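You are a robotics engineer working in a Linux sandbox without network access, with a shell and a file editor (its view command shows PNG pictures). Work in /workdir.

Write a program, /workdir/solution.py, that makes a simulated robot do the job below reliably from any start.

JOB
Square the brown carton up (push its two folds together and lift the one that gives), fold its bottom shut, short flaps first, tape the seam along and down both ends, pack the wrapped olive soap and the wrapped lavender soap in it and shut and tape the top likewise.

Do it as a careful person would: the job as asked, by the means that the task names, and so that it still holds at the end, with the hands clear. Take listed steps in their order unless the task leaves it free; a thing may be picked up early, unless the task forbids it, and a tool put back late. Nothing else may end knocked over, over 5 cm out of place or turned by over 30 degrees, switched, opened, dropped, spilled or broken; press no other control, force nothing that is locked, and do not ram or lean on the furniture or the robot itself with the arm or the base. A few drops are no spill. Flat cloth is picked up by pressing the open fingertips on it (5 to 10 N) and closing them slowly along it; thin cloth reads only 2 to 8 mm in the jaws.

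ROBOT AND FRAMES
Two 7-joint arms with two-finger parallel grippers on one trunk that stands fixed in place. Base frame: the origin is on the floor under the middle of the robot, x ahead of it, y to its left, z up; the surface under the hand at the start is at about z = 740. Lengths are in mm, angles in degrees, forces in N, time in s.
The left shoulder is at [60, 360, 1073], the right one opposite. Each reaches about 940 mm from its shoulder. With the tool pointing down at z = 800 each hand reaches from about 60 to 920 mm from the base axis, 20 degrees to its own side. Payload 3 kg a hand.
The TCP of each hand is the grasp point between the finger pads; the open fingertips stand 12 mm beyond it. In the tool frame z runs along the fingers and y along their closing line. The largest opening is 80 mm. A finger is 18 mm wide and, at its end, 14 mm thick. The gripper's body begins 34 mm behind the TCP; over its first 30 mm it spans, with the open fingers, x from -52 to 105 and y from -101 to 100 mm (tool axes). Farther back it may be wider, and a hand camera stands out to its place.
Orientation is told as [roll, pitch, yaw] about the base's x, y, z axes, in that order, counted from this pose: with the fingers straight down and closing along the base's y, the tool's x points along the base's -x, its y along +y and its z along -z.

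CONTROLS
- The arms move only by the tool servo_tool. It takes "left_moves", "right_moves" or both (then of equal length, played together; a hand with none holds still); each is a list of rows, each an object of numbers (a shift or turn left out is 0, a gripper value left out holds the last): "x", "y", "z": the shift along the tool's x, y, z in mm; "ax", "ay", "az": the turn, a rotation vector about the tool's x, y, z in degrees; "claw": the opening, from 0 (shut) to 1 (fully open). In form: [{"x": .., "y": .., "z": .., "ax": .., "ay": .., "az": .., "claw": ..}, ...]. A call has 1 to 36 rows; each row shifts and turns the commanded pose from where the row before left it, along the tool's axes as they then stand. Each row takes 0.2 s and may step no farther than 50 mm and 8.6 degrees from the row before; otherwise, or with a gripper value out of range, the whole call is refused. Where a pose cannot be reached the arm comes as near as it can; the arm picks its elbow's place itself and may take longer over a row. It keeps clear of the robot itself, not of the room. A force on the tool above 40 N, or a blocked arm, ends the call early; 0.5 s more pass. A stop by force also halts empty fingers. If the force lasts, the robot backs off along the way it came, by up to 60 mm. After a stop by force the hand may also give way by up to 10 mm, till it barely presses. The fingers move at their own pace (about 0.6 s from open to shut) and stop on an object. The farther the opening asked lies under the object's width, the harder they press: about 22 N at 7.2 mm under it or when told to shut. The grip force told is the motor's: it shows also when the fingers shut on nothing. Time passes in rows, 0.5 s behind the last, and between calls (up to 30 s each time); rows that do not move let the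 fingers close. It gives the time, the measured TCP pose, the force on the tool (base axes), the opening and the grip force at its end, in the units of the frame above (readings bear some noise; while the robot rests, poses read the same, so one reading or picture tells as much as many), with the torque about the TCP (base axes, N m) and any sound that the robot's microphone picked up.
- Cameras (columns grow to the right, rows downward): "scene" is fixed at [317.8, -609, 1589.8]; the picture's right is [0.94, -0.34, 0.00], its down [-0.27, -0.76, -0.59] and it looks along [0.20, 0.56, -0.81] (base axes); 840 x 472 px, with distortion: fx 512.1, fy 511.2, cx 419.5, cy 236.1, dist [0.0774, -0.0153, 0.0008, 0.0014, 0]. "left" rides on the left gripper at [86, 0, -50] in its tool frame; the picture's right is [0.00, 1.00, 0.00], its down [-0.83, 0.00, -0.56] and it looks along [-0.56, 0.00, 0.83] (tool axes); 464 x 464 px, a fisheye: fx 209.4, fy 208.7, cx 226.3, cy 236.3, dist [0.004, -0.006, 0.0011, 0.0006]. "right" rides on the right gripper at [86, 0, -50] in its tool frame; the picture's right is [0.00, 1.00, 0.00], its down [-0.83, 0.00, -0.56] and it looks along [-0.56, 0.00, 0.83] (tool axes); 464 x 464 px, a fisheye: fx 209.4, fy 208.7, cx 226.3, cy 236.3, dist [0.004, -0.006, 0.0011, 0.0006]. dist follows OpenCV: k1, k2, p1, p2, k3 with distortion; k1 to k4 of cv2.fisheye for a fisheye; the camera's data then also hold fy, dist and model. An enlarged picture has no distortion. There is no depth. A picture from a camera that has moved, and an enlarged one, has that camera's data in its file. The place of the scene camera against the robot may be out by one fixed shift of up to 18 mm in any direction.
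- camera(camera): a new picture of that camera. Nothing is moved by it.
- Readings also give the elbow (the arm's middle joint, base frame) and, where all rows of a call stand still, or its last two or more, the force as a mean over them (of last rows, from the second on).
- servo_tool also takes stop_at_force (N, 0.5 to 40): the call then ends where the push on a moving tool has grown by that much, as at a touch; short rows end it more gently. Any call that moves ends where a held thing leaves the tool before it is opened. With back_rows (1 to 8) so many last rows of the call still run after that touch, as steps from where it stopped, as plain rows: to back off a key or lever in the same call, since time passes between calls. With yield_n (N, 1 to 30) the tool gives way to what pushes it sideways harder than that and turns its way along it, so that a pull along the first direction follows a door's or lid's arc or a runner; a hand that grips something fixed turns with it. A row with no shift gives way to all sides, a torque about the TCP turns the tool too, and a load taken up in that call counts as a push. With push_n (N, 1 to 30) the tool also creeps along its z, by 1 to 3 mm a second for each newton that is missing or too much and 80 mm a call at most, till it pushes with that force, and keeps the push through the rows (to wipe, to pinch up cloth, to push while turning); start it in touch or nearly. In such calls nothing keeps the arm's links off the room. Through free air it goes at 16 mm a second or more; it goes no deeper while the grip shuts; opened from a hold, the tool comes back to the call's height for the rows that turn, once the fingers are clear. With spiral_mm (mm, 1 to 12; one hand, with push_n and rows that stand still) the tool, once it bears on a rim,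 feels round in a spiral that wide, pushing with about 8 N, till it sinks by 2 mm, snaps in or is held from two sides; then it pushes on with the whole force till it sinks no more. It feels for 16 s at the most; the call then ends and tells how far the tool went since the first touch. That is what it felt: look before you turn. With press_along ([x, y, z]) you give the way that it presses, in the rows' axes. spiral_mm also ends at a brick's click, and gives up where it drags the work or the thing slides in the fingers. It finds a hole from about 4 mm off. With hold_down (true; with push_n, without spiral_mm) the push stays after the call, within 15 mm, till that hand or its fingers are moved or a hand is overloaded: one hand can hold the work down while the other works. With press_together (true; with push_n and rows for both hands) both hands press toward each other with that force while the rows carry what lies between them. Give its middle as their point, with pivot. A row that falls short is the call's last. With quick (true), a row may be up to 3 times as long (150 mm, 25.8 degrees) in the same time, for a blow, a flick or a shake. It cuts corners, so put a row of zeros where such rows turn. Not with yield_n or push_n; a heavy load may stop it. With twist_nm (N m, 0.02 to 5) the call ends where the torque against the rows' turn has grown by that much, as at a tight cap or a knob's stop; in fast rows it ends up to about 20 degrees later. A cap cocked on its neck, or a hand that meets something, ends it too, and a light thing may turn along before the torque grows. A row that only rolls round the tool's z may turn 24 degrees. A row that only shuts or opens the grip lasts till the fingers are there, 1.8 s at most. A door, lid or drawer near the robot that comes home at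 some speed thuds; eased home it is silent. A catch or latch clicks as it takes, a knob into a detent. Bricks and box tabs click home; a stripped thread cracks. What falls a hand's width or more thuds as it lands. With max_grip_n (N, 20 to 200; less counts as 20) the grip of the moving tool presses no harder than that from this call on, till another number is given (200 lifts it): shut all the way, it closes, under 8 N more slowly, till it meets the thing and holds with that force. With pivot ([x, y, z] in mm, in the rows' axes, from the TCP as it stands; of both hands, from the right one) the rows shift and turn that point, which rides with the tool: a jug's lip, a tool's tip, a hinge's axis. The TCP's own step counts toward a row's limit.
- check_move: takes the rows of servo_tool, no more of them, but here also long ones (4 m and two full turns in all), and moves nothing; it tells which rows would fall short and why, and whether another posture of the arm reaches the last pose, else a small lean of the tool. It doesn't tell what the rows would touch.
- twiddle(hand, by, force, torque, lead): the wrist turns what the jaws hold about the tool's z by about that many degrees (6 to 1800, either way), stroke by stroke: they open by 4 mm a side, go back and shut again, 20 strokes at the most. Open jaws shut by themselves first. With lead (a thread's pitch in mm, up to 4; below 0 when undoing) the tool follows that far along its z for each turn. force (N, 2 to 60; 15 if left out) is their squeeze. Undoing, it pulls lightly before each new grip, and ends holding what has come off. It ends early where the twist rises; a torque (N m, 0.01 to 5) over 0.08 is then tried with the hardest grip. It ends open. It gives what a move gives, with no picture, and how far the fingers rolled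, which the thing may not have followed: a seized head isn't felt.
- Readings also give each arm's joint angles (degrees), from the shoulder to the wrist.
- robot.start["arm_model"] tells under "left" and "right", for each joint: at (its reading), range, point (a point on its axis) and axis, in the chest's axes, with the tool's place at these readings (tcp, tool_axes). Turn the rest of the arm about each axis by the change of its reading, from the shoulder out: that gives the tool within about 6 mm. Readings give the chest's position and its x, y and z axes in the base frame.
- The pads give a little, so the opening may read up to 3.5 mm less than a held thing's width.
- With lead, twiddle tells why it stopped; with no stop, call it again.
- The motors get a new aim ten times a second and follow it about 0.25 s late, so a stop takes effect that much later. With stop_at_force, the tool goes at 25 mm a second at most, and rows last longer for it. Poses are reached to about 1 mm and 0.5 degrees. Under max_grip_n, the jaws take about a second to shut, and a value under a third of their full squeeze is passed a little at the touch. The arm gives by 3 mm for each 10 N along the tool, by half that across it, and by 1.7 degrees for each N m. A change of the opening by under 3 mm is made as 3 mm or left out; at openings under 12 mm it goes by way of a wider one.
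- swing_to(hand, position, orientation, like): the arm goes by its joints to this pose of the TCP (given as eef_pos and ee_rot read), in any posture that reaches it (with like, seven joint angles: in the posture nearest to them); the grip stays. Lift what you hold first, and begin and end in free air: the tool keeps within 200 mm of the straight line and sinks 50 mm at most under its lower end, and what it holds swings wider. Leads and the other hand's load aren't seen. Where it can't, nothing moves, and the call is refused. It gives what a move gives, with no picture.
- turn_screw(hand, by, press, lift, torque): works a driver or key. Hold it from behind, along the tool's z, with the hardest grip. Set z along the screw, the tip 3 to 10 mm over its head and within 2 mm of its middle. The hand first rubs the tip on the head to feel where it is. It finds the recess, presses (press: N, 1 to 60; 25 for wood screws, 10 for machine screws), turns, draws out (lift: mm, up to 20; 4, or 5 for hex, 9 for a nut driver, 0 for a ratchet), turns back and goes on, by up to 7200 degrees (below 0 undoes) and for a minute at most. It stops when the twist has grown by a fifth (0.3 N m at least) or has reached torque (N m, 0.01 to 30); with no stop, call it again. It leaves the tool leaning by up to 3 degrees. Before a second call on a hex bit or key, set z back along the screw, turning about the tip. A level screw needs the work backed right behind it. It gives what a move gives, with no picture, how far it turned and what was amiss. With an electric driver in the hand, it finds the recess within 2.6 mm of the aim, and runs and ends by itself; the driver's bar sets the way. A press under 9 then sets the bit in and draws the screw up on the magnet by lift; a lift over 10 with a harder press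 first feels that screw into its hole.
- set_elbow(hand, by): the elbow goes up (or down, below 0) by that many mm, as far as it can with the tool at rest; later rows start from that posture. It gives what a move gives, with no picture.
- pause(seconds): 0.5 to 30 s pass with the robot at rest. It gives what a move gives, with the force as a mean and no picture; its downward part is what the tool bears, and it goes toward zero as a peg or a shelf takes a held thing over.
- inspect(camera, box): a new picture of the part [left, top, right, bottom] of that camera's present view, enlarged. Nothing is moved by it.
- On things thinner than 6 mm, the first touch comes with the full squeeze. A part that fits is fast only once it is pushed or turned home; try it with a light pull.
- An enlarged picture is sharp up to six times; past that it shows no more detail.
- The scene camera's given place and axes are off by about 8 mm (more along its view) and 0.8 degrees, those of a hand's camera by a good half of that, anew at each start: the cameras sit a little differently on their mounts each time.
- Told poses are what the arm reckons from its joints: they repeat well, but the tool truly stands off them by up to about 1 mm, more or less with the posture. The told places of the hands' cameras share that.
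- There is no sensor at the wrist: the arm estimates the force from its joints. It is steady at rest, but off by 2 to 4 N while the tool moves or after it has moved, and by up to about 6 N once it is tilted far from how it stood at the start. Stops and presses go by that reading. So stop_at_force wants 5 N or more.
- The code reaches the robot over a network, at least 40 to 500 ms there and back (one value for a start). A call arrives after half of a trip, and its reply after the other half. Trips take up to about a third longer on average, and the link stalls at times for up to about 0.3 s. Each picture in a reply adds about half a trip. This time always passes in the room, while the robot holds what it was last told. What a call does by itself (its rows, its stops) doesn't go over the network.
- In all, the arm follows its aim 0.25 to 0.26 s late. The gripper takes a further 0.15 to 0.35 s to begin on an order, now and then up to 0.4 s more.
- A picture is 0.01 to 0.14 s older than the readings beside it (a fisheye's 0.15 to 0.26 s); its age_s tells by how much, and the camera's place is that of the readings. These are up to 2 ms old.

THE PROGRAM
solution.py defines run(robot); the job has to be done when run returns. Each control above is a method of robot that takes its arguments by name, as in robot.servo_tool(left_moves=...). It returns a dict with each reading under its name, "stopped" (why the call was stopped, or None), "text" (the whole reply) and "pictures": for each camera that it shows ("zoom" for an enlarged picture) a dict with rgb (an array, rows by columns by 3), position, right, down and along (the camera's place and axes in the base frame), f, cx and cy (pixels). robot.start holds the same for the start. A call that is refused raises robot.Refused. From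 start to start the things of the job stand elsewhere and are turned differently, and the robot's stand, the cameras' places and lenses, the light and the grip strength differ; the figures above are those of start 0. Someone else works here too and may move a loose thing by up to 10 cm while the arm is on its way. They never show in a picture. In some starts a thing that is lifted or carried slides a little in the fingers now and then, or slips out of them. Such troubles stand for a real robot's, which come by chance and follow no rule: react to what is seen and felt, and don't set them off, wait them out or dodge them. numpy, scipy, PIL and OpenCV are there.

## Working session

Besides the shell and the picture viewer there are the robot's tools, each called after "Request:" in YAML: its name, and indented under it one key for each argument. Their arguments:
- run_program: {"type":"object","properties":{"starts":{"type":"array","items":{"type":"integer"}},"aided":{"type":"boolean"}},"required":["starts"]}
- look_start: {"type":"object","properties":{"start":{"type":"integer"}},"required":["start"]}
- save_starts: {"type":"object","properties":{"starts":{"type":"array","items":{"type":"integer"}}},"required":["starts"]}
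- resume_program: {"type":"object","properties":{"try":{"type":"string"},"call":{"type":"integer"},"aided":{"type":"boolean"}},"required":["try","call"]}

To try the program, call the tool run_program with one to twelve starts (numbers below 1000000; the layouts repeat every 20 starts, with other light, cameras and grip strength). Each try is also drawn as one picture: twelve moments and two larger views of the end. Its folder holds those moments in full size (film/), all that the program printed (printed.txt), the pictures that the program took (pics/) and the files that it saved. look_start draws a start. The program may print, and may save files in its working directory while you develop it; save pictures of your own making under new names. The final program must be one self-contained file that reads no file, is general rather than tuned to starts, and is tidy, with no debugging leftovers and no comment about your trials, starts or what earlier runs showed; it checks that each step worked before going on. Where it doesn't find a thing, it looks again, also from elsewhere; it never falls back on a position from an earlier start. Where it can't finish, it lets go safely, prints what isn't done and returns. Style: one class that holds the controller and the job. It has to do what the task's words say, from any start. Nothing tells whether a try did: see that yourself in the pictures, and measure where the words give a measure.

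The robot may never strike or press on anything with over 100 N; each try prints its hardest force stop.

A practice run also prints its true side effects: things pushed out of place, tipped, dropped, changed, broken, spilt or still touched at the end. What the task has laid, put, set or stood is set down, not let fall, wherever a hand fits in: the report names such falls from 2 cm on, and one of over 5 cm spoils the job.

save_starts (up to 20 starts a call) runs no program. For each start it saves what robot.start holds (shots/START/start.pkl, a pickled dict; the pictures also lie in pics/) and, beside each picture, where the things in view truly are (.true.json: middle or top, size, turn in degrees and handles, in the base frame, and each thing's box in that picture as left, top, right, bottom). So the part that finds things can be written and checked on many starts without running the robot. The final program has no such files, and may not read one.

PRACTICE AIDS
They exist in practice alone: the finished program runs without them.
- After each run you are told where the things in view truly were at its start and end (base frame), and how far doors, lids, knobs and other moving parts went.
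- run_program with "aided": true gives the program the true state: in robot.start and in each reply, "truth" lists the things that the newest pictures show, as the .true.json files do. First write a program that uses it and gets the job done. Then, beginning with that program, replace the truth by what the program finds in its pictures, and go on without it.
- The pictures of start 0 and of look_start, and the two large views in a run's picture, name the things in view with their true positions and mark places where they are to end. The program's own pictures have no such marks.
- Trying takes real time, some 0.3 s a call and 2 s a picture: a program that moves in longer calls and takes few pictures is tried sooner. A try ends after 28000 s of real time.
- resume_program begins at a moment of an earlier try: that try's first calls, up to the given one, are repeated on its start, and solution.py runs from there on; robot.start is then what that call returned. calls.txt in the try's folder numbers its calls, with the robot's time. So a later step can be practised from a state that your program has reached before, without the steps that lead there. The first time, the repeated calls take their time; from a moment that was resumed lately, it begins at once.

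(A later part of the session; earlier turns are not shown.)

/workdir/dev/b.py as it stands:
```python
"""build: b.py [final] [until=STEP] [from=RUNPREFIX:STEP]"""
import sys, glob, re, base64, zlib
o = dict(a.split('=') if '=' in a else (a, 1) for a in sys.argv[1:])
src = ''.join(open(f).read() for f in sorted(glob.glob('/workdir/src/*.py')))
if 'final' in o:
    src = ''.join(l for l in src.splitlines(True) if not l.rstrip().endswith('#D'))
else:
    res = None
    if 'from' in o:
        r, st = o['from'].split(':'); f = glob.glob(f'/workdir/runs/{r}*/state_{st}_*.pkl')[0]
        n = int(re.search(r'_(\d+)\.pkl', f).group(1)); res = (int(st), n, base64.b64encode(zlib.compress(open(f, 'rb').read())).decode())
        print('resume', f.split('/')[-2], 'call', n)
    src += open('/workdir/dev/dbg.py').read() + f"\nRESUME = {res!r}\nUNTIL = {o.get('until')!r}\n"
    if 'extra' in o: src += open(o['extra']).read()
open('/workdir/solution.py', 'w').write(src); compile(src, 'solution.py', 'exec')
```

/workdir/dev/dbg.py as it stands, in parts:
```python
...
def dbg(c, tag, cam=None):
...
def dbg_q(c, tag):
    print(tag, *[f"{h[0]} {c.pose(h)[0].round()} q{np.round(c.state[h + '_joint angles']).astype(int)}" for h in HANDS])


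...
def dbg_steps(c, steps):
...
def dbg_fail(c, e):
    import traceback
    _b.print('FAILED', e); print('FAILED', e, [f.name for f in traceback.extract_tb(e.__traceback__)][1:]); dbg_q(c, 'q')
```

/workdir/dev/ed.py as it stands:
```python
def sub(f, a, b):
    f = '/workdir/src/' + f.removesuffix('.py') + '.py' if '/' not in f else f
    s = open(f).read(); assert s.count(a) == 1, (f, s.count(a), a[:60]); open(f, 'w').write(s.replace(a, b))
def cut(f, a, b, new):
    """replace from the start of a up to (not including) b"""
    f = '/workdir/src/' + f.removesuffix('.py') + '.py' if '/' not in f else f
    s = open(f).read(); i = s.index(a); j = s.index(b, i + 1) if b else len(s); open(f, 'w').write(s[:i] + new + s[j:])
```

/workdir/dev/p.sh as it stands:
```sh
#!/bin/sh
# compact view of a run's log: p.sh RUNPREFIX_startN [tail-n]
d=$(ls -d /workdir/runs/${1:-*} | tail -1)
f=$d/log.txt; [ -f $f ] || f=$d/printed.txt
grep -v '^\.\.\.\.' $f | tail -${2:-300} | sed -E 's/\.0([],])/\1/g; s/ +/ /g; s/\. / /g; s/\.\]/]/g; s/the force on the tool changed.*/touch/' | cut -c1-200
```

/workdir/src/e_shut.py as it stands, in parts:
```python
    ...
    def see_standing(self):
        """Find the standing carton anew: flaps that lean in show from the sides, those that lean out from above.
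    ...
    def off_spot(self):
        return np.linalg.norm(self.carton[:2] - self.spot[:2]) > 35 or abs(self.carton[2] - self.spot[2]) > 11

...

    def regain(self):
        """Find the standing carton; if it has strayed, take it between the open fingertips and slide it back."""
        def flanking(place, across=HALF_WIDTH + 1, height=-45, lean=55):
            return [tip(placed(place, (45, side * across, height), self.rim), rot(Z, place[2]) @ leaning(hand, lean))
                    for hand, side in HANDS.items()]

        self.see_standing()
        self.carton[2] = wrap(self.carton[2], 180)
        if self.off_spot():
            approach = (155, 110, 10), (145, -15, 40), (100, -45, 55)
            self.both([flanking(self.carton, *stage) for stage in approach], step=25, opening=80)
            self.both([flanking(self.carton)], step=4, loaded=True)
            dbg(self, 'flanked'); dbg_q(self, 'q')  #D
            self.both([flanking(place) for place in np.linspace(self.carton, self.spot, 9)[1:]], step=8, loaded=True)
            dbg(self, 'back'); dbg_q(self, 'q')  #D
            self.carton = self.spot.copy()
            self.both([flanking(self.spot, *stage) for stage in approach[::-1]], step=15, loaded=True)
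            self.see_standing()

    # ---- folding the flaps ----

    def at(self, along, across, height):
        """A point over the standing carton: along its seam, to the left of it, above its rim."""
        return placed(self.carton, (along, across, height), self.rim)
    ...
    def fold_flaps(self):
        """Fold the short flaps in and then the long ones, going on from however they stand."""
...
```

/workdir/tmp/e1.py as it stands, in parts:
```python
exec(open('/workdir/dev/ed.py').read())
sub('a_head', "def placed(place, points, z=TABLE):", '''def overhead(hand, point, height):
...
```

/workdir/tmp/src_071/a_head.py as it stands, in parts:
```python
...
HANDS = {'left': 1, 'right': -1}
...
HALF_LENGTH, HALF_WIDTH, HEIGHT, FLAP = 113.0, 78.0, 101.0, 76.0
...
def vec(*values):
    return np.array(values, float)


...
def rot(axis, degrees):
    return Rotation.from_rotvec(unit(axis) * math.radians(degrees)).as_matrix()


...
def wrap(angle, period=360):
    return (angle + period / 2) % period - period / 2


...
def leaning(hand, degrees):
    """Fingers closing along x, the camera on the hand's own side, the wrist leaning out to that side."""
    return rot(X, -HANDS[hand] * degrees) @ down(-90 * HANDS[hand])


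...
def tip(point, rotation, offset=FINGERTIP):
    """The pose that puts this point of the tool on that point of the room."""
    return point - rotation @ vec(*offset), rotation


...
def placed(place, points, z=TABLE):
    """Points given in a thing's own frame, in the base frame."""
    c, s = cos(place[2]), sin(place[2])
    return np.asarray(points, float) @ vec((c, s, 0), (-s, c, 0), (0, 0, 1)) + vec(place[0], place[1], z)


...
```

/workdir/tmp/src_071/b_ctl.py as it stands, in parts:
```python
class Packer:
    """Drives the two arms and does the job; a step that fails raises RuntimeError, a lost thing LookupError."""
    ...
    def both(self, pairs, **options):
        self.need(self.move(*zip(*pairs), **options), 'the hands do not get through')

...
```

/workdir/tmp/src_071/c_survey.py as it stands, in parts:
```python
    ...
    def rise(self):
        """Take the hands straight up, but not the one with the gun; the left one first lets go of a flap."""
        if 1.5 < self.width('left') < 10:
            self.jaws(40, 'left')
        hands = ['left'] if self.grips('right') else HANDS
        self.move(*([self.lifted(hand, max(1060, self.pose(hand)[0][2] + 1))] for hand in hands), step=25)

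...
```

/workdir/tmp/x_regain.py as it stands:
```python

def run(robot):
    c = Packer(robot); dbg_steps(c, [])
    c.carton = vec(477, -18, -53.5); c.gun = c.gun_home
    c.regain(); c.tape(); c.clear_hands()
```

Request:
resume_program:
  try: "071_start94"
  call: 272

```text
start 94: the program ran to its end; ended at 770 s after 114 calls; force stops 0; side effects: none; picture: runs/073_start94/film.png
truly, at the start (base frame, mm): brown carton middle [490.0, -112.0, 742.0], turned -99.0 degrees; wrapped olive soap middle [357.0, 185.0, 760.0], turned 167.0 degrees; brown carton inside top [446.0, -105.0, 818.0], turned -99.0 degrees; wrapped lavender soap middle [477.0, 142.0, 760.0], turned -80.0 degrees; brown carton back wall middle [466.0, -260.0, 751.0], turned to 178.0 degrees (shut 90.0, open 0.0); brown carton back top flap middle [554.0, -275.0, 751.0], turned to 0.0 degrees (shut 90.0, open 0.0); brown carton left wall middle [495.0, -78.0, 748.0], turned to 2.0 degrees (shut 90.0, open 0.0); brown carton front top flap middle [577.0, -127.0, 742.0], turned to 0.0 degrees (shut 90.0, open 0.0); brown carton back bottom flap middle [378.0, -246.0, 751.0], turned to 0.0 degrees (shut 90.0, open 0.0); brown carton left top flap middle [579.0, -91.0, 748.0], turned to 0.0 degrees (shut 90.0, open 0.0); brown carton front bottom flap middle [402.0, -98.0, 742.0], turned to 0.0 degrees (shut 90.0, open 0.0); brown carton left bottom flap middle [412.0, -64.0, 748.0], turned to 0.0 degrees (shut 90.0, open 0.0); leaflet middle [746.0, -70.0, 873.0], turned -100.0 degrees; red tape gun middle [489.0, -536.0, 769.0], turned 10.0 degrees
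truly, at the end (base frame, mm): brown carton middle [470.0, 125.0, 792.0], turned -168.0 degrees; brown carton left top flap middle [524.0, 213.0, 839.0], turned to 90.6 degrees (shut 90.0, open 0.0); brown carton right top flap middle [379.0, 186.0, 838.0], turned to 91.6 degrees (shut 90.0, open 0.0); brown carton back top flap middle [441.0, 237.0, 843.0], turned to 90.3 degrees (shut 90.0, open 0.0); brown carton left wall middle [561.0, 223.0, 792.0], turned to 87.4 degrees (shut 90.0, open 0.0); brown carton front top flap middle [463.0, 163.0, 843.0], turned to 90.3 degrees (shut 90.0, open 0.0); brown carton right wall middle [342.0, 177.0, 792.0], turned to 87.4 degrees (shut 90.0, open 0.0); brown carton back wall middle [433.0, 274.0, 792.0], turned to 92.6 degrees (shut 90.0, open 0.0)
truly, parts that move: brown carton back wall turns from 90 (shut) to 0 (open) degrees: 178 at the start, 92.6 to 178 on the way, 92.6 at the end; brown carton back top flap turns from 90 (shut) to 0 (open) degrees: 0 at the start, -39.3 to 90.4 on the way, 90.3 at the end; brown carton left wall turns from 90 (shut) to 0 (open) degrees: 2 at the start, 2 to 87.4 on the way, 87.4 at the end; brown carton front top flap turns from 90 (shut) to 0 (open) degrees: 0 at the start, -39.6 to 90.4 on the way, 90.3 at the end; brown carton back bottom flap turns from 90 (shut) to 0 (open) degrees: 0 at the start, 0 to 90.1 on the way, 90 at the end; brown carton left top flap turns from 90 (shut) to 0 (open) degrees: 0 at the start, -1.5 to 167.1 on the way, 90.6 at the end; brown carton front bottom flap turns from 90 (shut) to 0 (open) degrees: 0 at the start, 0 to 90.2 on the way, 90 at the end; brown carton left bottom flap turns from 90 (shut) to 0 (open) degrees: 0 at the start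, 0 to 89.9 on the way, 89.7 at the end
```

```bash
cd /workdir; sh dev/p.sh 073_start94 | grep -v "rolled\|blade\|^seat" | cut -c1-130; python3 dev/b.py from=071_start87:8 extra=tmp/x_regain.py
```

```text
q l [582 304 905] q[ -6 14 11 126 4 49 -59] r [258 125 906] q[ 50 9 18 137 -19 28 -35]
[274|542s] stroked FL [-2 -2 5] FR [4 2 5]
[275|543s] creased FL [-6 -4 0] FR [4 4 0]
[284] standing [419.4 214.3 28.3 -40.5 -40.9 90 -1.5] 0.84 
 >> 285 left hand out of reach, approached as far as the arm can: row 10 (row 10: joint 4 at its end (1 is at the shoulder); short
Trying again, as the hands do not get through.
[294] standing [419.5 213.8 28.4 -40.8 -40.9 90 -0.7] 0.84 
[296|579s] flanked FL [-6 9 2] FR [ 1 -6 0]
q l [416 317 805] q[ 11 14 -21 159 103 58 -169] r [505 153 804] q[ 25 48 17 98 63 48 -132]
[297|581s] back FL [-4 8 0] FR [ 1 -9 -0]
q l [476 301 804] q[ 11 21 -19 144 86 62 -162] r [515 118 804] q[ 20 43 21 107 80 36 -138]
[306] standing [450.5 198.6 11.9 -36.2 -34.6 90 -2 ] 0.85 
q l [632 238 906] q[ -4 24 16 112 -3 55 -65] r [271 160 904] q[ 48 16 21 128 -25 35 -13]
[308|602s] stroked FL [-3 -2 4] FR [2 3 2]
[309|604s] creased FL [-4 -2 -1] FR [ 4 3 -1]
[318] standing [451 199 11.8 -36.1 -35.6 90 -1.9] 0.84 
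[320|628s] long FL [-6 4 19] FR [-1 -6 11]
[329] standing [450 198.9 11.8 47.6 45.8 90 -3.9] 0.93 
== 8 folding the top shut call 329
[334|650s] held FL [-4 -2 17] FR [ 1 -0 -0]
gun [ 489.3 -535.2 8.3] None
grip 31.8
[345] start FR [-2 1 -4] FL [-4 -2 18] w 21.8 
 STOP 349 stopped in row 6 (right hand): touch
[349] touch 3.6 FR [-1 1 -1] FL [-4 -2 18] w 21.8 rsrsrsrsr
q l [531 217 858] q[ 29 16 -13 133 12 41 19] r [186 139 930] q[ 53 8 18 155 164 69 -75]
 >> 361 heard: snap
gun [ 493.6 -536 8.7] None
[381] standing [451.7 198.5 12.1 89.4 80.5 90 -3 ] 0.96 
tape [44 48] [[45, 47, 49, 45, 45], [46, 43, 41, 39, 41]]
== 9 taping the top call 385
The carton is packed and taped shut.
resume 071_start87 call 287
```

```bash
cd /workdir && cat > tmp/x_regain.py <<'E'

def run(robot):
    c = Packer(robot); dbg_steps(c, [])
    spot = c.spot
    for goal in (spot, vec(420, 10, -50), spot):
        c.spot = goal; c.regain()
    c.fold_flaps()
    for goal in (vec(480, 60, 38), spot):
        c.spot = goal; c.regain()
E
python3 dev/b.py from=071_start94:7 extra=tmp/x_regain.py
```

```text
resume 071_start94 call 272
```

Request:
resume_program:
  try: "071_start94"
  call: 272

```text
start 94: the program crashed; ended at 585 s after 31 calls; force stops 0; side effects: parcel is still touched; parcel back is still touched; picture: runs/074_start94/film.png
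truly, at the start (base frame, mm): brown carton middle [490.0, -112.0, 742.0], turned -99.0 degrees; wrapped olive soap middle [357.0, 185.0, 760.0], turned 167.0 degrees; brown carton inside top [446.0, -105.0, 818.0], turned -99.0 degrees; wrapped lavender soap middle [477.0, 142.0, 760.0], turned -80.0 degrees; brown carton back wall middle [466.0, -260.0, 751.0], turned to 178.0 degrees (shut 90.0, open 0.0); brown carton back top flap middle [554.0, -275.0, 751.0], turned to 0.0 degrees (shut 90.0, open 0.0); brown carton left wall middle [495.0, -78.0, 748.0], turned to 2.0 degrees (shut 90.0, open 0.0); brown carton front top flap middle [577.0, -127.0, 742.0], turned to 0.0 degrees (shut 90.0, open 0.0); brown carton back bottom flap middle [378.0, -246.0, 751.0], turned to 0.0 degrees (shut 90.0, open 0.0); brown carton left top flap middle [579.0, -91.0, 748.0], turned to 0.0 degrees (shut 90.0, open 0.0); brown carton front bottom flap middle [402.0, -98.0, 742.0], turned to 0.0 degrees (shut 90.0, open 0.0); brown carton left bottom flap middle [412.0, -64.0, 748.0], turned to 0.0 degrees (shut 90.0, open 0.0); leaflet middle [746.0, -70.0, 873.0], turned -100.0 degrees; red tape gun middle [489.0, -536.0, 769.0], turned 10.0 degrees
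truly, at the end (base frame, mm): brown carton middle [380.0, -19.0, 794.0], turned 141.0 degrees; wrapped olive soap middle [426.0, 31.0, 767.0], turned 42.0 degrees; wrapped lavender soap middle [422.0, 43.0, 806.0], turned -129.0 degrees; brown carton back wall middle [472.0, 105.0, 792.0], turned to 92.6 degrees (shut 90.0, open 0.0); brown carton back top flap middle [486.0, 122.0, 874.0], turned to -34.5 degrees (shut 90.0, open 0.0); brown carton front top flap middle [367.0, -35.0, 876.0], turned to -35.1 degrees (shut 90.0, open 0.0); brown carton front bottom flap middle [404.0, 11.0, 743.0], turned to 90.1 degrees (shut 90.0, open 0.0); brown carton back bottom flap middle [448.0, 75.0, 742.0], turned to 90.0 degrees (shut 90.0, open 0.0); brown carton left bottom flap middle [482.0, -5.0, 746.0], turned to 89.8 degrees (shut 90.0, open 0.0); brown carton left wall middle [513.0, -27.0, 793.0], turned to 87.4 degrees (shut 90.0, open 0.0); brown carton left top flap middle [514.0, -27.0, 878.0], turned to -1.4 degrees (shut 90.0, open 0.0); brown carton right bottom flap middle [370.0, 90.0, 746.0], turned to 89.8 degrees (shut 90.0, open 0.0); brown carton right wall middle [339.0, 113.0, 793.0], turned to 87.4 degrees (shut 90.0, open 0.0); brown carton right top flap middle [339.0, 114.0, 878.0], turned to -0.0 degrees (shut 90.0, open 0.0); leaflet middle [746.0, -70.0, 873.0], turned -100.0 degrees
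truly, parts that move: brown carton back wall turns from 90 (shut) to 0 (open) degrees: 178 at the start, 92.6 to 178 on the way, 92.6 at the end; brown carton back top flap turns from 90 (shut) to 0 (open) degrees: 0 at the start, -39.3 to 0 on the way, -34.5 at the end; brown carton left wall turns from 90 (shut) to 0 (open) degrees: 2 at the start, 2 to 87.4 on the way, 87.4 at the end; brown carton front top flap turns from 90 (shut) to 0 (open) degrees: 0 at the start, -39.6 to 0 on the way, -35.1 at the end; brown carton back bottom flap turns from 90 (shut) to 0 (open) degrees: 0 at the start, 0 to 90.1 on the way, 90 at the end; brown carton left top flap turns from 90 (shut) to 0 (open) degrees: 0 at the start, -1.5 to 0 on the way, -1.4 at the end; brown carton front bottom flap turns from 90 (shut) to 0 (open) degrees: 0 at the start, 0 to 90.2 on the way, 90.1 at the end; brown carton left bottom flap turns from 90 (shut) to 0 (open) degrees: 0 at the start, 0 to 89.9 on the way, 89.8 at the end
Traceback (most recent call last):
  File "solution.py", line 1659, in run
    c.spot = goal; c.regain()
                   ~~~~~~~~^^
  File "solution.py", line 1025, in regain
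    self.both([flanking(place) for place in np.linspace(self.carton, self.spot, 9)[1:]], step=8, loaded=True)
    ~~~~~~~~~^^^^^^^^^^^^^^^^^^^^^^^^^^^^^^^^^^^^^^^^^^^^^^^^^^^^^^^^^^^^^^^^^^^^^^^^^^^^^^^^^^^^^^^^^^^^^^^^
  File "solution.py", line 351, in both
    self.need(self.move(*zip(*pairs), **options), 'the hands do not get through')
    ~~~~~~~~~^^^^^^^^^^^^^^^^^^^^^^^^^^^^^^^^^^^^^^^^^^^^^^^^^^^^^^^^^^^^^^^^^^^^
  File "solution.py", line 394, in need
    raise RuntimeError(trouble)
RuntimeError: the hands do not get through
```

```bash
cd /workdir; sh dev/p.sh 074_start94 | cut -c1-130
```

```text
[280] standing [419.9 215.2 28.4 -40.2 -41.1 0 -1.5] 0.83 
[282|548s] flanked FL [-5 7 1] FR [ 1 -8 1]
q l [416 318 805] q[ 10 14 -21 159 103 57 -169] r [506 154 805] q[ 18 50 25 98 56 44 -129]
[283|550s] back FL [-4 7 1] FR [-2 -6 -1]
q l [475 300 805] q[ 11 21 -19 145 86 61 -162] r [516 117 805] q[ 12 46 30 108 74 31 -137]
[292] standing [451.1 198.4 12.1 -35.4 -35.2 0 -2 ] 0.85 
[300] standing [450.9 198.2 12.1 -35.4 -34.1 0 -1.9] 0.85 
[302|578s] flanked FL [-4 10 3] FR [-0 -9 0]
q l [476 298 805] q[ -5 20 -2 145 84 56 -161] r [514 115 804] q[ 11 46 31 108 73 31 -136]
 >> 303 right hand out of reach, approached as far as the arm can: row 33 (row 33: joint 5 at its end (1 is at the shoulder); shor
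```

```bash
cd /workdir && python3 - <<'E'
exec(open('/workdir/dev/ed.py').read())
f='src/e_shut.py'
cut(f,"    def regain(self):","    # ---- folding the flaps ----",'''    def regain(self):
        """Find the standing carton; if it has strayed, take it between the open fingertips and slide it back."""
        def flanking(place, across, height, lean):
            return [tip(placed(place, (45, side * across, height), self.rim), rot(Z, place[2]) @ leaning(hand, lean))
                    for hand, side in HANDS.items()]

        self.see_standing()
        self.carton[2] = wrap(self.carton[2], 180)
        if self.off_spot():
            # Flaps that are not folded in are in the way, and the hands have to lean farther to get under them.
            height, lean = (-30, 30) if self.long_flaps.min() > 20 else (-45, 55)
            approach = (155, 110, 10), (145, -15, lean - 15), (100, height, lean)
            way = [flanking(place, HALF_WIDTH + 1, height, lean) for place in np.linspace(self.carton, self.spot, 9)]
            self.both([flanking(self.carton, *stage) for stage in approach], step=25, opening=80)
            self.both(way[:1], step=4, loaded=True)
            dbg(self, 'flanked'); dbg_q(self, 'q')  #D
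            self.both(way[1:], step=8, loaded=True)
            dbg(self, 'back'); dbg_q(self, 'q')  #D
            self.carton = self.spot.copy()
            self.both([flanking(self.spot, *stage) for stage in approach[::-1]], step=15, loaded=True)
            self.see_standing()

''')
E
cat > tmp/x_regain.py <<'E'

def run(robot):
    c = Packer(robot); dbg_steps(c, [])
    spot = c.spot
    c.regain()
    c.fold_flaps()
    for goal in (vec(430, 10, -52), spot, vec(480, 60, 40), spot):
        c.spot = goal
        try: c.regain()
        except RuntimeError as e: dbg_fail(c, e); c.rise()
E
python3 dev/b.py from=071_start94:7 extra=tmp/x_regain.py
```

```text
resume 071_start94 call 272
```

Request:
resume_program:
  try: "071_start94"
  call: 272

```text
start 94: the program ran to its end; ended at 754 s after 118 calls; force stops 0; side effects: none; picture: runs/075_start94/film.png
truly, at the start (base frame, mm): brown carton middle [490.0, -112.0, 742.0], turned -99.0 degrees; wrapped olive soap middle [357.0, 185.0, 760.0], turned 167.0 degrees; brown carton inside top [446.0, -105.0, 818.0], turned -99.0 degrees; wrapped lavender soap middle [477.0, 142.0, 760.0], turned -80.0 degrees; brown carton back wall middle [466.0, -260.0, 751.0], turned to 178.0 degrees (shut 90.0, open 0.0); brown carton back top flap middle [554.0, -275.0, 751.0], turned to 0.0 degrees (shut 90.0, open 0.0); brown carton left wall middle [495.0, -78.0, 748.0], turned to 2.0 degrees (shut 90.0, open 0.0); brown carton front top flap middle [577.0, -127.0, 742.0], turned to 0.0 degrees (shut 90.0, open 0.0); brown carton back bottom flap middle [378.0, -246.0, 751.0], turned to 0.0 degrees (shut 90.0, open 0.0); brown carton left top flap middle [579.0, -91.0, 748.0], turned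 to 0.0 degrees (shut 90.0, open 0.0); brown carton front bottom flap middle [402.0, -98.0, 742.0], turned to 0.0 degrees (shut 90.0, open 0.0); brown carton left bottom flap middle [412.0, -64.0, 748.0], turned to 0.0 degrees (shut 90.0, open 0.0); leaflet middle [746.0, -70.0, 873.0], turned -100.0 degrees; red tape gun middle [489.0, -536.0, 769.0], turned 10.0 degrees
truly, at the end (base frame, mm): brown carton middle [470.0, 125.0, 792.0], turned -168.0 degrees; wrapped olive soap middle [459.0, 192.0, 765.0], turned 93.0 degrees; wrapped lavender soap middle [446.0, 197.0, 805.0], turned -77.0 degrees; brown carton front top flap middle [464.0, 152.0, 870.0], turned to 45.3 degrees (shut 90.0, open 0.0); brown carton back top flap middle [438.0, 247.0, 870.0], turned to 45.9 degrees (shut 90.0, open 0.0); brown carton right top flap middle [379.0, 185.0, 840.0], turned to 88.4 degrees (shut 90.0, open 0.0); brown carton left top flap middle [523.0, 214.0, 840.0], turned to 88.4 degrees (shut 90.0, open 0.0); brown carton right wall middle [342.0, 176.0, 792.0], turned to 87.9 degrees (shut 90.0, open 0.0); brown carton back wall middle [432.0, 274.0, 792.0], turned to 92.1 degrees (shut 90.0, open 0.0); brown carton front bottom flap middle [462.0, 163.0, 742.0], turned to 90.0 degrees (shut 90.0, open 0.0); brown carton right bottom flap middle [379.0, 185.0, 745.0], turned to 89.7 degrees (shut 90.0, open 0.0); brown carton left bottom flap middle [523.0, 214.0, 745.0], turned to 89.7 degrees (shut 90.0, open 0.0); leaflet middle [746.0, -70.0, 873.0], turned -100.0 degrees
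truly, parts that move: brown carton back wall turns from 90 (shut) to 0 (open) degrees: 178 at the start, 92 to 178 on the way, 92.1 at the end; brown carton back top flap turns from 90 (shut) to 0 (open) degrees: 0 at the start, -39.3 to 90.3 on the way, 45.9 at the end; brown carton left wall turns from 90 (shut) to 0 (open) degrees: 2 at the start, 2 to 88 on the way, 87.9 at the end; brown carton front top flap turns from 90 (shut) to 0 (open) degrees: 0 at the start, -39.6 to 90.3 on the way, 45.3 at the end; brown carton back bottom flap turns from 90 (shut) to 0 (open) degrees: 0 at the start, 0 to 90.1 on the way, 90 at the end; brown carton left top flap turns from 90 (shut) to 0 (open) degrees: 0 at the start, -1.5 to 166.8 on the way, 88.4 at the end; brown carton front bottom flap turns from 90 (shut) to 0 (open) degrees: 0 at the start, 0 to 90.2 on the way, 90 at the end; brown carton left bottom flap turns from 90 (shut) to 0 (open) degrees: 0 at the start, 0 to 89.9 on the way, 89.7 at the end
FAILED the hands do not get through
```

```bash
cd /workdir; sh dev/p.sh 075_start94 | tail -n +10 | cut -c1-130
```

```text
[304] standing [450.2 198.5 12.1 -35.4 -34.6 90 -1.7] 0.85 
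[306|598s] long FL [-6 2 24] FR [-0 -6 14]
[315] standing [450.2 197.4 12.5 47.8 46.4 90 -2.7] 0.93 
[323] standing [450.1 197.2 12.3 47.9 46.9 90 -3.2] 0.93 
[325|627s] flanked FL [-4 15 -1] FR [ 2 -13 1]
q l [475 296 823] q[ -4 11 10 149 70 28 -138] r [516 116 822] q[ 25 38 20 110 36 23 -94]
[327|636s] back FL [ 9 10 0] FR [-10 -9 -1]
q l [532 32 824] q[ 15 33 14 112 25 51 -132] r [388 -82 822] q[ 20 21 24 162 18 -32 -15]
 >> 328 right hand out of reach, approached as far as the arm can: row 7 (row 7: the arm can't take that pose from this posture; s
FAILED the hands do not get through ['regain', 'both', 'need']
q l [576 66 854] q[ 20 28 8 113 13 46 -125] r [ 341 -118 846] q[ 67 1 -18 168 31 -4 -20]
[337] standing [431.2 8.9 -52.5 44.7 46.3 90 -3.7] 0.92 
[339|660s] flanked FL [13 6 2] FR [-13 -9 1]
q l [533 30 824] q[ 9 35 21 111 20 50 -129] r [387 -82 823] q[-53 -44 112 150 127 28 -87]
[341|669s] back FL [-4 13 5] FR [ 3 -17 2]
q l [477 297 823] q[ -13 12 18 149 68 27 -137] r [515 118 823] q[ -86 -61 118 106 97 67 -114]
[350] standing [449.6 197.4 12.4 47.3 46.2 90 -3 ] 0.93 
[358] standing [449.5 197.6 12.4 47.4 46.4 90 -2.9] 0.93 
[360|701s] flanked FL [-7 15 -0] FR [ 0 -14 0]
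q l [473 296 822] q[ -4 11 9 149 70 28 -138] r [514 117 823] q[ 25 38 20 110 36 23 -95]
[361|707s] back FL [-11 10 -0] FR [ 7 -9 -0]
q l [455 158 822] q[ 13 16 18 141 128 6 -147] r [574 17 824] q[ 13 40 20 102 23 48 -118]
[370] standing [479.9 58.1 39.9 47.7 46.8 90 -1.6] 0.94 
[378] standing [479.9 57.8 40 47.3 46.8 90 -2.6] 0.93 
[380|737s] flanked FL [-10 9 4] FR [ 7 -11 -2]
q l [455 157 822] q[ 25 15 8 142 125 8 -142] r [573 16 823] q[ 18 39 14 102 28 49 -121]
[381|742s] back FL [-7 11 -0] FR [ 2 -13 -0]
q l [473 298 823] q[ 8 11 -3 149 72 30 -139] r [514 119 824] q[ 30 37 16 110 42 25 -98]
[390] standing [450.6 198.4 12.5 47.4 46.3 90 -3.5] 0.93 
```

```bash
cd /workdir && python3 dev/b.py final && awk 'length>120' solution.py; python3 dev/b.py; cp -r src tmp/src_076
```

```text
(no output)
```

Request:
run_program:
  starts: [99,95,87,114,100,101,102,103,110,111,112,113]

```text
start 99: the program ran to its end; ended at 784 s after 404 calls; force stops 1, the hardest at 40 N; side effects: none; picture: runs/076_start99/film.png
truly, at the start (base frame, mm): brown carton middle [343.0, -6.0, 742.0], turned -92.0 degrees; wrapped olive soap middle [578.0, 201.0, 760.0], turned 100.0 degrees; brown carton inside top [298.0, -4.0, 818.0], turned -92.0 degrees; wrapped lavender soap middle [444.0, 174.0, 760.0], turned -167.0 degrees; leaflet middle [829.0, -21.0, 873.0], turned -75.0 degrees; brown carton back top flap middle [425.0, -159.0, 751.0], turned to 0.0 degrees (shut 90.0, open 0.0); brown carton right top flap middle [420.0, -194.0, 744.0], turned to -0.0 degrees (shut 90.0, open 0.0); brown carton front top flap middle [432.0, -9.0, 742.0], turned to 0.0 degrees (shut 90.0, open 0.0); brown carton left top flap middle [429.0, 26.0, 748.0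], turned to 0.0 degrees (shut 90.0, open 0.0); brown carton back wall middle [337.0, -155.0, 751.0], turned to 178.0 degrees (shut 90.0, open 0.0); brown carton right wall middle [335.0, -191.0, 744.0], turned to 2.0 degrees (shut 90.0, open 0.0); brown carton left wall middle [344.0, 30.0, 748.0], turned to 2.0 degrees (shut 90.0, open 0.0); red tape gun middle [489.0, -486.0, 769.0], turned 10.0 degrees
truly, at the end (base frame, mm): brown carton middle [488.0, 104.0, 792.0], turned -170.0 degrees; brown carton left top flap middle [545.0, 191.0, 839.0], turned to 90.0 degrees (shut 90.0, open 0.0); brown carton right top flap middle [399.0, 167.0, 839.0], turned to 90.0 degrees (shut 90.0, open 0.0); brown carton front top flap middle [482.0, 142.0, 843.0], turned to 90.3 degrees (shut 90.0, open 0.0); brown carton left wall middle [582.0, 199.0, 792.0], turned to 87.6 degrees (shut 90.0, open 0.0); brown carton back top flap middle [462.0, 216.0, 843.0], turned to 90.3 degrees (shut 90.0, open 0.0); brown carton right wall middle [362.0, 159.0, 792.0], turned to 87.6 degrees (shut 90.0, open 0.0); brown carton back wall middle [455.0, 254.0, 792.0], turned to 92.4 degrees (shut 90.0, open 0.0); brown carton front bottom flap middle [482.0, 142.0, 742.0], turned to 90.0 degrees (shut 90.0, open 0.0)
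truly, parts that move: brown carton back top flap turns from 90 (shut) to 0 (open) degrees: 0 at the start, -83.3 to 90.3 on the way, 90.3 at the end; brown carton right top flap turns from 90 (shut) to 0 (open) degrees: -0 at the start, -0 to 167.8 on the way, 90 at the end; brown carton front top flap turns from 90 (shut) to 0 (open) degrees: 0 at the start, -81.8 to 90.3 on the way, 90.3 at the end; brown carton left top flap turns from 90 (shut) to 0 (open) degrees: 0 at the start, 0 to 167.5 on the way, 90 at the end; brown carton back wall turns from 90 (shut) to 0 (open) degrees: 178 at the start, 45.1 to 178 on the way, 92.4 at the end; brown carton right wall turns from 90 (shut) to 0 (open) degrees: 2 at the start, 2 to 134.9 on the way, 87.6 at the end; brown carton left wall turns from 90 (shut) to 0 (open) degrees: 2 at the start, 2 to 134.9 on the way, 87.6 at the end; brown carton right bottom flap turns from 90 (shut) to 0 (open) degrees: -0 at the start, -0 to 169.2 on the way, 89.7 at the end

start 95: the program ran to its end; ended at 739 s after 375 calls; force stops 0; side effects: none; picture: runs/076_start95/film.png
truly, at the start (base frame, mm): brown carton middle [484.0, -239.0, 742.0], turned -100.0 degrees; wrapped olive soap middle [453.0, 1.0, 760.0], turned 64.0 degrees; brown carton inside top [440.0, -230.0, 818.0], turned -100.0 degrees; wrapped lavender soap middle [626.0, 79.0, 760.0], turned 110.0 degrees; brown carton back wall middle [457.0, -386.0, 751.0], turned to 178.0 degrees (shut 90.0, open 0.0); brown carton back top flap middle [544.0, -402.0, 751.0], turned to 0.0 degrees (shut 90.0, open 0.0); brown carton right wall middle [450.0, -421.0, 744.0], turned to 2.0 degrees (shut 90.0, open 0.0); brown carton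 back bottom flap middle [369.0, -370.0, 751.0], turned to 0.0 degrees (shut 90.0, open 0.0); brown carton right top flap middle [534.0, -436.0, 744.0], turned to -0.0 degrees (shut 90.0, open 0.0); brown carton right bottom flap middle [367.0, -405.0, 744.0], turned to -0.0 degrees (shut 90.0, open 0.0); brown carton left wall middle [490.0, -204.0, 748.0], turned to 2.0 degrees (shut 90.0, open 0.0); brown carton front top flap middle [571.0, -255.0, 742.0], turned to 0.0 degrees (shut 90.0, open 0.0); brown carton front bottom flap middle [397.0, -222.0, 742.0], turned to 0.0 degrees (shut 90.0, open 0.0); brown carton left top flap middle [574.0, -219.0, 748.0], turned to 0.0 degrees (shut 90.0, open 0.0); brown carton left bottom flap middle [407.0, -189.0, 748.0], turned to 0.0 degrees (shut 90.0, open 0.0); red tape gun middle [589.0, -586.0, 769.0], turned 10.0 degrees
truly, at the end (base frame, mm): brown carton middle [538.0, 58.0, 792.0], turned -172.0 degrees; brown carton left top flap middle [598.0, 143.0, 839.0], turned to 90.0 degrees (shut 90.0, open 0.0); brown carton right top flap middle [452.0, 124.0, 839.0], turned to 90.0 degrees (shut 90.0, open 0.0); brown carton back top flap middle [517.0, 171.0, 843.0], turned to 90.3 degrees (shut 90.0, open 0.0); brown carton front top flap middle [533.0, 95.0, 843.0], turned to 90.3 degrees (shut 90.0, open 0.0); brown carton left wall middle [636.0, 150.0, 792.0], turned to 88.3 degrees (shut 90.0, open 0.0); brown carton right wall middle [414.0, 117.0, 792.0], turned to 88.3 degrees (shut 90.0, open 0.0); brown carton back wall middle [512.0, 209.0, 792.0], turned to 91.7 degrees (shut 90.0, open 0.0); brown carton front bottom flap middle [533.0, 95.0, 742.0], turned to 90.0 degrees (shut 90.0, open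 0.0)
truly, parts that move: brown carton back wall turns from 90 (shut) to 0 (open) degrees: 178 at the start, 45 to 178 on the way, 91.7 at the end; brown carton back top flap turns from 90 (shut) to 0 (open) degrees: 0 at the start, -81.9 to 90.3 on the way, 90.3 at the end; brown carton right wall turns from 90 (shut) to 0 (open) degrees: 2 at the start, 2 to 135 on the way, 88.3 at the end; brown carton back bottom flap turns from 90 (shut) to 0 (open) degrees: 0 at the start, -82.2 to 90.3 on the way, 90 at the end; brown carton right top flap turns from 90 (shut) to 0 (open) degrees: -0 at the start, -0 to 165.2 on the way, 90 at the end; brown carton right bottom flap turns from 90 (shut) to 0 (open) degrees: -0 at the start, -0 to 169.4 on the way, 89.7 at the end; brown carton left wall turns from 90 (shut) to 0 (open) degrees: 2 at the start, 2 to 135 on the way, 88.3 at the end; brown carton front top flap turns from 90 (shut) to 0 (open) degrees: 0 at the start, -81.7 to 90.3 on the way, 90.3 at the end

start 87: the program ran to its end; ended at 888 s after 415 calls; force stops 1, the hardest at 40 N; side effects: none; picture: runs/076_start87/film.png
truly, at the start (base frame, mm): brown carton middle [588.0, -140.0, 742.0], turned -61.0 degrees; wrapped olive soap middle [393.0, 98.0, 760.0], turned -108.0 degrees; brown carton inside top [549.0, -161.0, 818.0], turned -61.0 degrees; wrapped lavender soap middle [564.0, 72.0, 760.0], turned -34.0 degrees; brown carton left bottom flap middle [497.0, -150.0, 748.0], turned to 0.0 degrees (shut 90.0, open 0.0); brown carton front bottom flap middle [510.0, -183.0, 742.0], turned to 0.0 degrees (shut 90.0, open 0.0); brown carton back bottom flap middle [583.0, -314.0, 751.0], turned to 0.0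 degrees (shut 90.0, open 0.0); brown carton left wall middle [571.0, -109.0, 748.0], turned to 2.0 degrees (shut 90.0, open 0.0); brown carton right bottom flap middle [604.0, -343.0, 744.0], turned to -0.0 degrees (shut 90.0, open 0.0); brown carton back wall middle [661.0, -271.0, 751.0], turned to 178.0 degrees (shut 90.0, open 0.0); brown carton right wall middle [678.0, -301.0, 744.0], turned to 2.0 degrees (shut 90.0, open 0.0); brown carton left top flap middle [645.0, -68.0, 748.0], turned to 0.0 degrees (shut 90.0, open 0.0); brown carton front top flap middle [665.0, -96.0, 742.0], turned to 0.0 degrees (shut 90.0, open 0.0); brown carton back top flap middle [738.0, -227.0, 751.0], turned to 0.0 degrees (shut 90.0, open 0.0); brown carton right top flap middle [752.0, -260.0, 744.0], turned to -0.0 degrees (shut 90.0, open 0.0)
truly, at the end (base frame, mm): brown carton middle [572.0, 34.0, 792.0], turned -174.0 degrees; brown carton left top flap middle [636.0, 116.0, 839.0], turned to 90.0 degrees (shut 90.0, open 0.0); brown carton right top flap middle [490.0, 104.0, 839.0], turned to 90.0 degrees (shut 90.0, open 0.0); brown carton front top flap middle [569.0, 72.0, 843.0], turned to 90.3 degrees (shut 90.0, open 0.0); brown carton back top flap middle [557.0, 148.0, 843.0], turned to 90.3 degrees (shut 90.0, open 0.0); brown carton left wall middle [674.0, 121.0, 792.0], turned to 88.4 degrees (shut 90.0, open 0.0); brown carton right wall middle [452.0, 99.0, 792.0], turned to 88.4 degrees (shut 90.0, open 0.0); brown carton back wall middle [554.0, 186.0, 792.0], turned to 91.6 degrees (shut 90.0, open 0.0); brown carton front bottom flap middle [569.0, 72.0, 742.0], turned to 90.0 degrees (shut 90.0, open 0.0); leaflet middle [900.0, -110.0, 873.0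], turned -81.0 degrees
truly, parts that move: brown carton left bottom flap turns from 90 (shut) to 0 (open) degrees: 0 at the start, 0 to 166.3 on the way, 89.7 at the end; brown carton front bottom flap turns from 90 (shut) to 0 (open) degrees: 0 at the start, -81.3 to 90.3 on the way, 90 at the end; brown carton back bottom flap turns from 90 (shut) to 0 (open) degrees: 0 at the start, -81.9 to 90.3 on the way, 90 at the end; brown carton left wall turns from 90 (shut) to 0 (open) degrees: 2 at the start, 2 to 134.8 on the way, 88.4 at the end; brown carton right bottom flap turns from 90 (shut) to 0 (open) degrees: -0 at the start, -0 to 169 on the way, 89.7 at the end; brown carton back wall turns from 90 (shut) to 0 (open) degrees: 178 at the start, 45.2 to 178 on the way, 91.6 at the end; brown carton right wall turns from 90 (shut) to 0 (open) degrees: 2 at the start, 2 to 134.8 on the way, 88.4 at the end; brown carton left top flap turns from 90 (shut) to 0 (open) degrees: 0 at the start, 0 to 168.1 on the way, 90 at the end

start 114: the program ran to its end; ended at 834 s after 362 calls; force stops 1, the hardest at 40 N; side effects: none; picture: runs/076_start114/film.png
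truly, at the start (base frame, mm): brown carton middle [490.0, -112.0, 742.0], turned -99.0 degrees; wrapped olive soap middle [356.0, 185.0, 760.0], turned 167.0 degrees; brown carton inside top [446.0, -105.0, 818.0], turned -99.0 degrees; wrapped lavender soap middle [477.0, 143.0, 760.0], turned -80.0 degrees; brown carton back top flap middle [554.0, -274.0, 751.0], turned to 0.0 degrees (shut 90.0, open 0.0); leaflet middle [746.0, -70.0, 873.0], turned -100.0 degrees; brown carton right top flap middle [544.0, -308.0, 744.0], turned to -0.0 degrees (shut 90.0, open 0.0); brown carton front top flap middle [578.0, -126.0, 742.0], turned to 0.0 degrees (shut 90.0, open 0.0); brown carton back wall middle [466.0, -260.0, 751.0], turned to 178.0 degrees (shut 90.0, open 0.0); brown carton left top flap middle [579.0, -91.0, 748.0], turned to 0.0 degrees (shut 90.0, open 0.0); brown carton right wall middle [460.0, -295.0, 744.0], turned to 2.0 degrees (shut 90.0, open 0.0); brown carton left wall middle [495.0, -78.0, 748.0], turned to 2.0 degrees (shut 90.0, open 0.0); brown carton back bottom flap middle [378.0, -246.0, 751.0], turned to 0.0 degrees (shut 90.0, open 0.0); brown carton right bottom flap middle [377.0, -281.0, 744.0], turned to -0.0 degrees (shut 90.0, open 0.0); brown carton front bottom flap middle [402.0, -98.0, 742.0], turned to 0.0 degrees (shut 90.0, open 0.0); brown carton left bottom flap middle [412.0, -64.0, 748.0], turned to 0.0 degrees (shut 90.0, open 0.0)
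truly, at the end (base frame, mm): brown carton middle [480.0, 121.0, 792.0], turned -170.0 degrees; brown carton left top flap middle [536.0, 209.0, 839.0], turned to 90.0 degrees (shut 90.0, open 0.0); brown carton right top flap middle [391.0, 185.0, 839.0], turned to 90.0 degrees (shut 90.0, open 0.0); brown carton back top flap middle [454.0, 234.0, 843.0], turned to 90.3 degrees (shut 90.0, open 0.0); brown carton front top flap middle [473.0, 159.0, 843.0], turned to 90.3 degrees (shut 90.0, open 0.0); brown carton left wall middle [574.0, 217.0, 792.0], turned to 88.0 degrees (shut 90.0, open 0.0); brown carton right wall middle [354.0, 177.0, 792.0], turned to 88.0 degrees (shut 90.0, open 0.0); brown carton back wall middle [447.0, 272.0, 792.0], turned to 92.0 degrees (shut 90.0, open 0.0)
truly, parts that move: brown carton back top flap turns from 90 (shut) to 0 (open) degrees: 0 at the start, -83.2 to 90.3 on the way, 90.3 at the end; brown carton right top flap turns from 90 (shut) to 0 (open) degrees: -0 at the start, -0 to 164.4 on the way, 90 at the end; brown carton front top flap turns from 90 (shut) to 0 (open) degrees: 0 at the start, -81.7 to 90.3 on the way, 90.3 at the end; brown carton back wall turns from 90 (shut) to 0 (open) degrees: 178 at the start, 45.2 to 178 on the way, 92 at the end; brown carton left top flap turns from 90 (shut) to 0 (open) degrees: 0 at the start, 0 to 167.2 on the way, 90 at the end; brown carton right wall turns from 90 (shut) to 0 (open) degrees: 2 at the start, 2 to 134.9 on the way, 88 at the end; brown carton left wall turns from 90 (shut) to 0 (open) degrees: 2 at the start, 2 to 134.8 on the way, 88 at the end; brown carton back bottom flap turns from 90 (shut) to 0 (open) degrees: 0 at the start, -81.8 to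 90.3 on the way, 90 at the end

start 100: the program ran to its end; ended at 1197 s after 509 calls; force stops 0; side effects: none; picture: runs/076_start100/film.png
truly, at the start (base frame, mm): brown carton middle [425.0, -111.0, 742.0], turned -85.0 degrees; wrapped olive soap middle [424.0, 80.0, 760.0], turned 91.0 degrees; brown carton inside top [381.0, -115.0, 818.0], turned -85.0 degrees; wrapped lavender soap middle [569.0, 51.0, 760.0], turned -17.0 degrees; brown carton back top flap middle [528.0, -252.0, 751.0], turned to 0.0 degrees (shut 90.0, open 0.0); brown carton right top flap middle [527.0, -287.0, 744.0], turned to -0.0 degrees (shut 90.0, open 0.0); brown carton back wall middle [439.0, -260.0, 751.0], turned to 178.0 degrees (shut 90.0, open 0.0); brown carton right wall middle [442.0, -295.0, 744.0], turned to 2.0 degrees (shut 90.0, open 0.0); brown carton front top flap middle [514.0, -102.0, 742.0], turned to 0.0 degrees (shut 90.0, open 0.0); brown carton left top flap middle [507.0, -68.0, 748.0], turned to 0.0 degrees (shut 90.0, open 0.0); brown carton back bottom flap middle [351.0, -268.0, 751.0], turned to 0.0 degrees (shut 90.0, open 0.0); brown carton right bottom flap middle [358.0, -303.0, 744.0], turned to -0.0 degrees (shut 90.0, open 0.0); brown carton left wall middle [422.0, -76.0, 748.0], turned to 2.0 degrees (shut 90.0, open 0.0); brown carton front bottom flap middle [337.0, -119.0, 742.0], turned to 0.0 degrees (shut 90.0, open 0.0); brown carton left bottom flap middle [338.0, -83.0, 748.0], turned to 0.0 degrees (shut 90.0, open 0.0); red tape gun middle [539.0, -586.0, 769.0], turned 10.0 degrees
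truly, at the end (base frame, mm): brown carton middle [572.0, 30.0, 792.0], turned -175.0 degrees; brown carton left top flap middle [636.0, 111.0, 839.0], turned to 90.0 degrees (shut 90.0, open 0.0); brown carton right top flap middle [489.0, 101.0, 839.0], turned to 90.0 degrees (shut 90.0, open 0.0); brown carton front top flap middle [569.0, 68.0, 843.0], turned to 90.3 degrees (shut 90.0, open 0.0); brown carton left wall middle [674.0, 116.0, 792.0], turned to 87.4 degrees (shut 90.0, open 0.0); brown carton back top flap middle [556.0, 144.0, 843.0], turned to 90.3 degrees (shut 90.0, open 0.0); brown carton right wall middle [451.0, 96.0, 792.0], turned to 87.4 degrees (shut 90.0, open 0.0); brown carton back wall middle [552.0, 182.0, 792.0], turned to 92.6 degrees (shut 90.0, open 0.0)
truly, parts that move: brown carton back top flap turns from 90 (shut) to 0 (open) degrees: 0 at the start, -82.7 to 90.3 on the way, 90.3 at the end; brown carton right top flap turns from 90 (shut) to 0 (open) degrees: -0 at the start, -0 to 167.1 on the way, 90 at the end; brown carton back wall turns from 90 (shut) to 0 (open) degrees: 178 at the start, 45 to 178 on the way, 92.6 at the end; brown carton right wall turns from 90 (shut) to 0 (open) degrees: 2 at the start, 2 to 135 on the way, 87.4 at the end; brown carton front top flap turns from 90 (shut) to 0 (open) degrees: 0 at the start, -81.4 to 90.3 on the way, 90.3 at the end; brown carton left top flap turns from 90 (shut) to 0 (open) degrees: 0 at the start, 0 to 167.4 on the way, 90 at the end; brown carton back bottom flap turns from 90 (shut) to 0 (open) degrees: 0 at the start, -80.4 to 90.3 on the way, 90 at the end; brown carton right bottom flap turns from 90 (shut) to 0 (open) degrees: -0 at the start,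 -0 to 169.2 on the way, 89.7 at the end

start 101: the program ran to its end; ended at 753 s after 395 calls; force stops 0; side effects: none; picture: runs/076_start101/film.png
truly, at the start (base frame, mm): brown carton middle [647.0, -207.0, 742.0], turned 110.0 degrees; wrapped olive soap middle [586.0, 151.0, 760.0], turned 123.0 degrees; brown carton inside top [689.0, -192.0, 818.0], turned 110.0 degrees; wrapped lavender soap middle [733.0, 171.0, 760.0], turned 41.0 degrees; brown carton left top flap middle [579.0, -269.0, 748.0], turned to 0.0 degrees (shut 90.0, open 0.0); brown carton left wall middle [659.0, -240.0, 748.0], turned to 2.0 degrees (shut 90.0, open 0.0); brown carton front top flap middle [564.0, -238.0, 742.0], turned to 0.0 degrees (shut 90.0, open 0.0); red tape gun middle [689.0, -536.0, 769.0], turned 10.0 degrees; brown carton left bottom flap middle [739.0, -212.0, 748.0], turned to 0.0 degrees (shut 90.0, open 0.0); brown carton right wall middle [584.0, -33.0, 744.0], turned to 2.0 degrees (shut 90.0, open 0.0); brown carton front bottom flap middle [731.0, -177.0, 742.0], turned to 0.0 degrees (shut 90.0, open 0.0); brown carton right top flap middle [504.0, -62.0, 744.0], turned to -0.0 degrees (shut 90.0, open 0.0); brown carton back wall middle [596.0, -66.0, 751.0], turned to 178.0 degrees (shut 90.0, open 0.0); brown carton back top flap middle [513.0, -97.0, 751.0], turned to 0.0 degrees (shut 90.0, open 0.0); brown carton back bottom flap middle [680.0, -36.0, 751.0], turned to 0.0 degrees (shut 90.0, open 0.0)
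truly, at the end (base frame, mm): brown carton middle [579.0, 33.0, 792.0], turned -174.0 degrees; brown carton left top flap middle [642.0, 116.0, 839.0], turned to 90.0 degrees (shut 90.0, open 0.0); brown carton right top flap middle [495.0, 102.0, 839.0], turned to 90.0 degrees (shut 90.0, open 0.0); brown carton back top flap middle [563.0, 147.0, 843.0], turned to 90.3 degrees (shut 90.0, open 0.0); brown carton left wall middle [680.0, 121.0, 792.0], turned to 88.5 degrees (shut 90.0, open 0.0); brown carton front top flap middle [575.0, 71.0, 843.0], turned to 90.3 degrees (shut 90.0, open 0.0); brown carton right wall middle [458.0, 97.0, 792.0], turned to 88.5 degrees (shut 90.0, open 0.0); brown carton back wall middle [558.0, 185.0, 792.0], turned to 91.5 degrees (shut 90.0, open 0.0); brown carton front bottom flap middle [575.0, 71.0, 742.0], turned to 90.0 degrees (shut 90.0, open 0.0)
truly, parts that move: brown carton left top flap turns from 90 (shut) to 0 (open) degrees: 0 at the start, 0 to 164.6 on the way, 90 at the end; brown carton left wall turns from 90 (shut) to 0 (open) degrees: 2 at the start, 2 to 135 on the way, 88.5 at the end; brown carton front top flap turns from 90 (shut) to 0 (open) degrees: 0 at the start, -80.4 to 90.3 on the way, 90.3 at the end; brown carton left bottom flap turns from 90 (shut) to 0 (open) degrees: 0 at the start, 0 to 165.7 on the way, 89.7 at the end; brown carton right wall turns from 90 (shut) to 0 (open) degrees: 2 at the start, 2 to 135 on the way, 88.5 at the end; brown carton front bottom flap turns from 90 (shut) to 0 (open) degrees: 0 at the start, -80.2 to 90.3 on the way, 90 at the end; brown carton right top flap turns from 90 (shut) to 0 (open) degrees: -0 at the start, -0.2 to 167.7 on the way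, 90 at the end; brown carton back wall turns from 90 (shut) to 0 (open) degrees: 178 at the start, 45 to 178 on the way, 91.5 at the end

start 102: the program ran to its end; ended at 874 s after 496 calls; force stops 0; side effects: none; picture: runs/076_start102/film.png
truly, at the start (base frame, mm): brown carton middle [429.0, -122.0, 742.0], turned -79.0 degrees; wrapped olive soap middle [454.0, 96.0, 760.0], turned -77.0 degrees; brown carton inside top [385.0, -130.0, 818.0], turned -79.0 degrees; wrapped lavender soap middle [667.0, 69.0, 760.0], turned -112.0 degrees; brown carton back wall middle [458.0, -269.0, 751.0], turned to 178.0 degrees (shut 90.0, open 0.0); brown carton back top flap middle [545.0, -252.0, 751.0], turned to 0.0 degrees (shut 90.0, open 0.0); brown carton back bottom flap middle [371.0, -286.0, 751.0], turned to 0.0 degrees (shut 90.0, open 0.0); brown carton right bottom flap middle [381.0, -319.0, 744.0], turned to -0.0 degrees (shut 90.0, open 0.0); brown carton front top flap middle [516.0, -104.0, 742.0], turned to 0.0 degrees (shut 90.0, open 0.0); brown carton left wall middle [422.0, -87.0, 748.0], turned to 2.0 degrees (shut 90.0, open 0.0); brown carton left top flap middle [506.0, -71.0, 748.0], turned to 0.0 degrees (shut 90.0, open 0.0); brown carton front bottom flap middle [342.0, -139.0, 742.0], turned to 0.0 degrees (shut 90.0, open 0.0); brown carton left bottom flap middle [339.0, -103.0, 748.0], turned to 0.0 degrees (shut 90.0, open 0.0)
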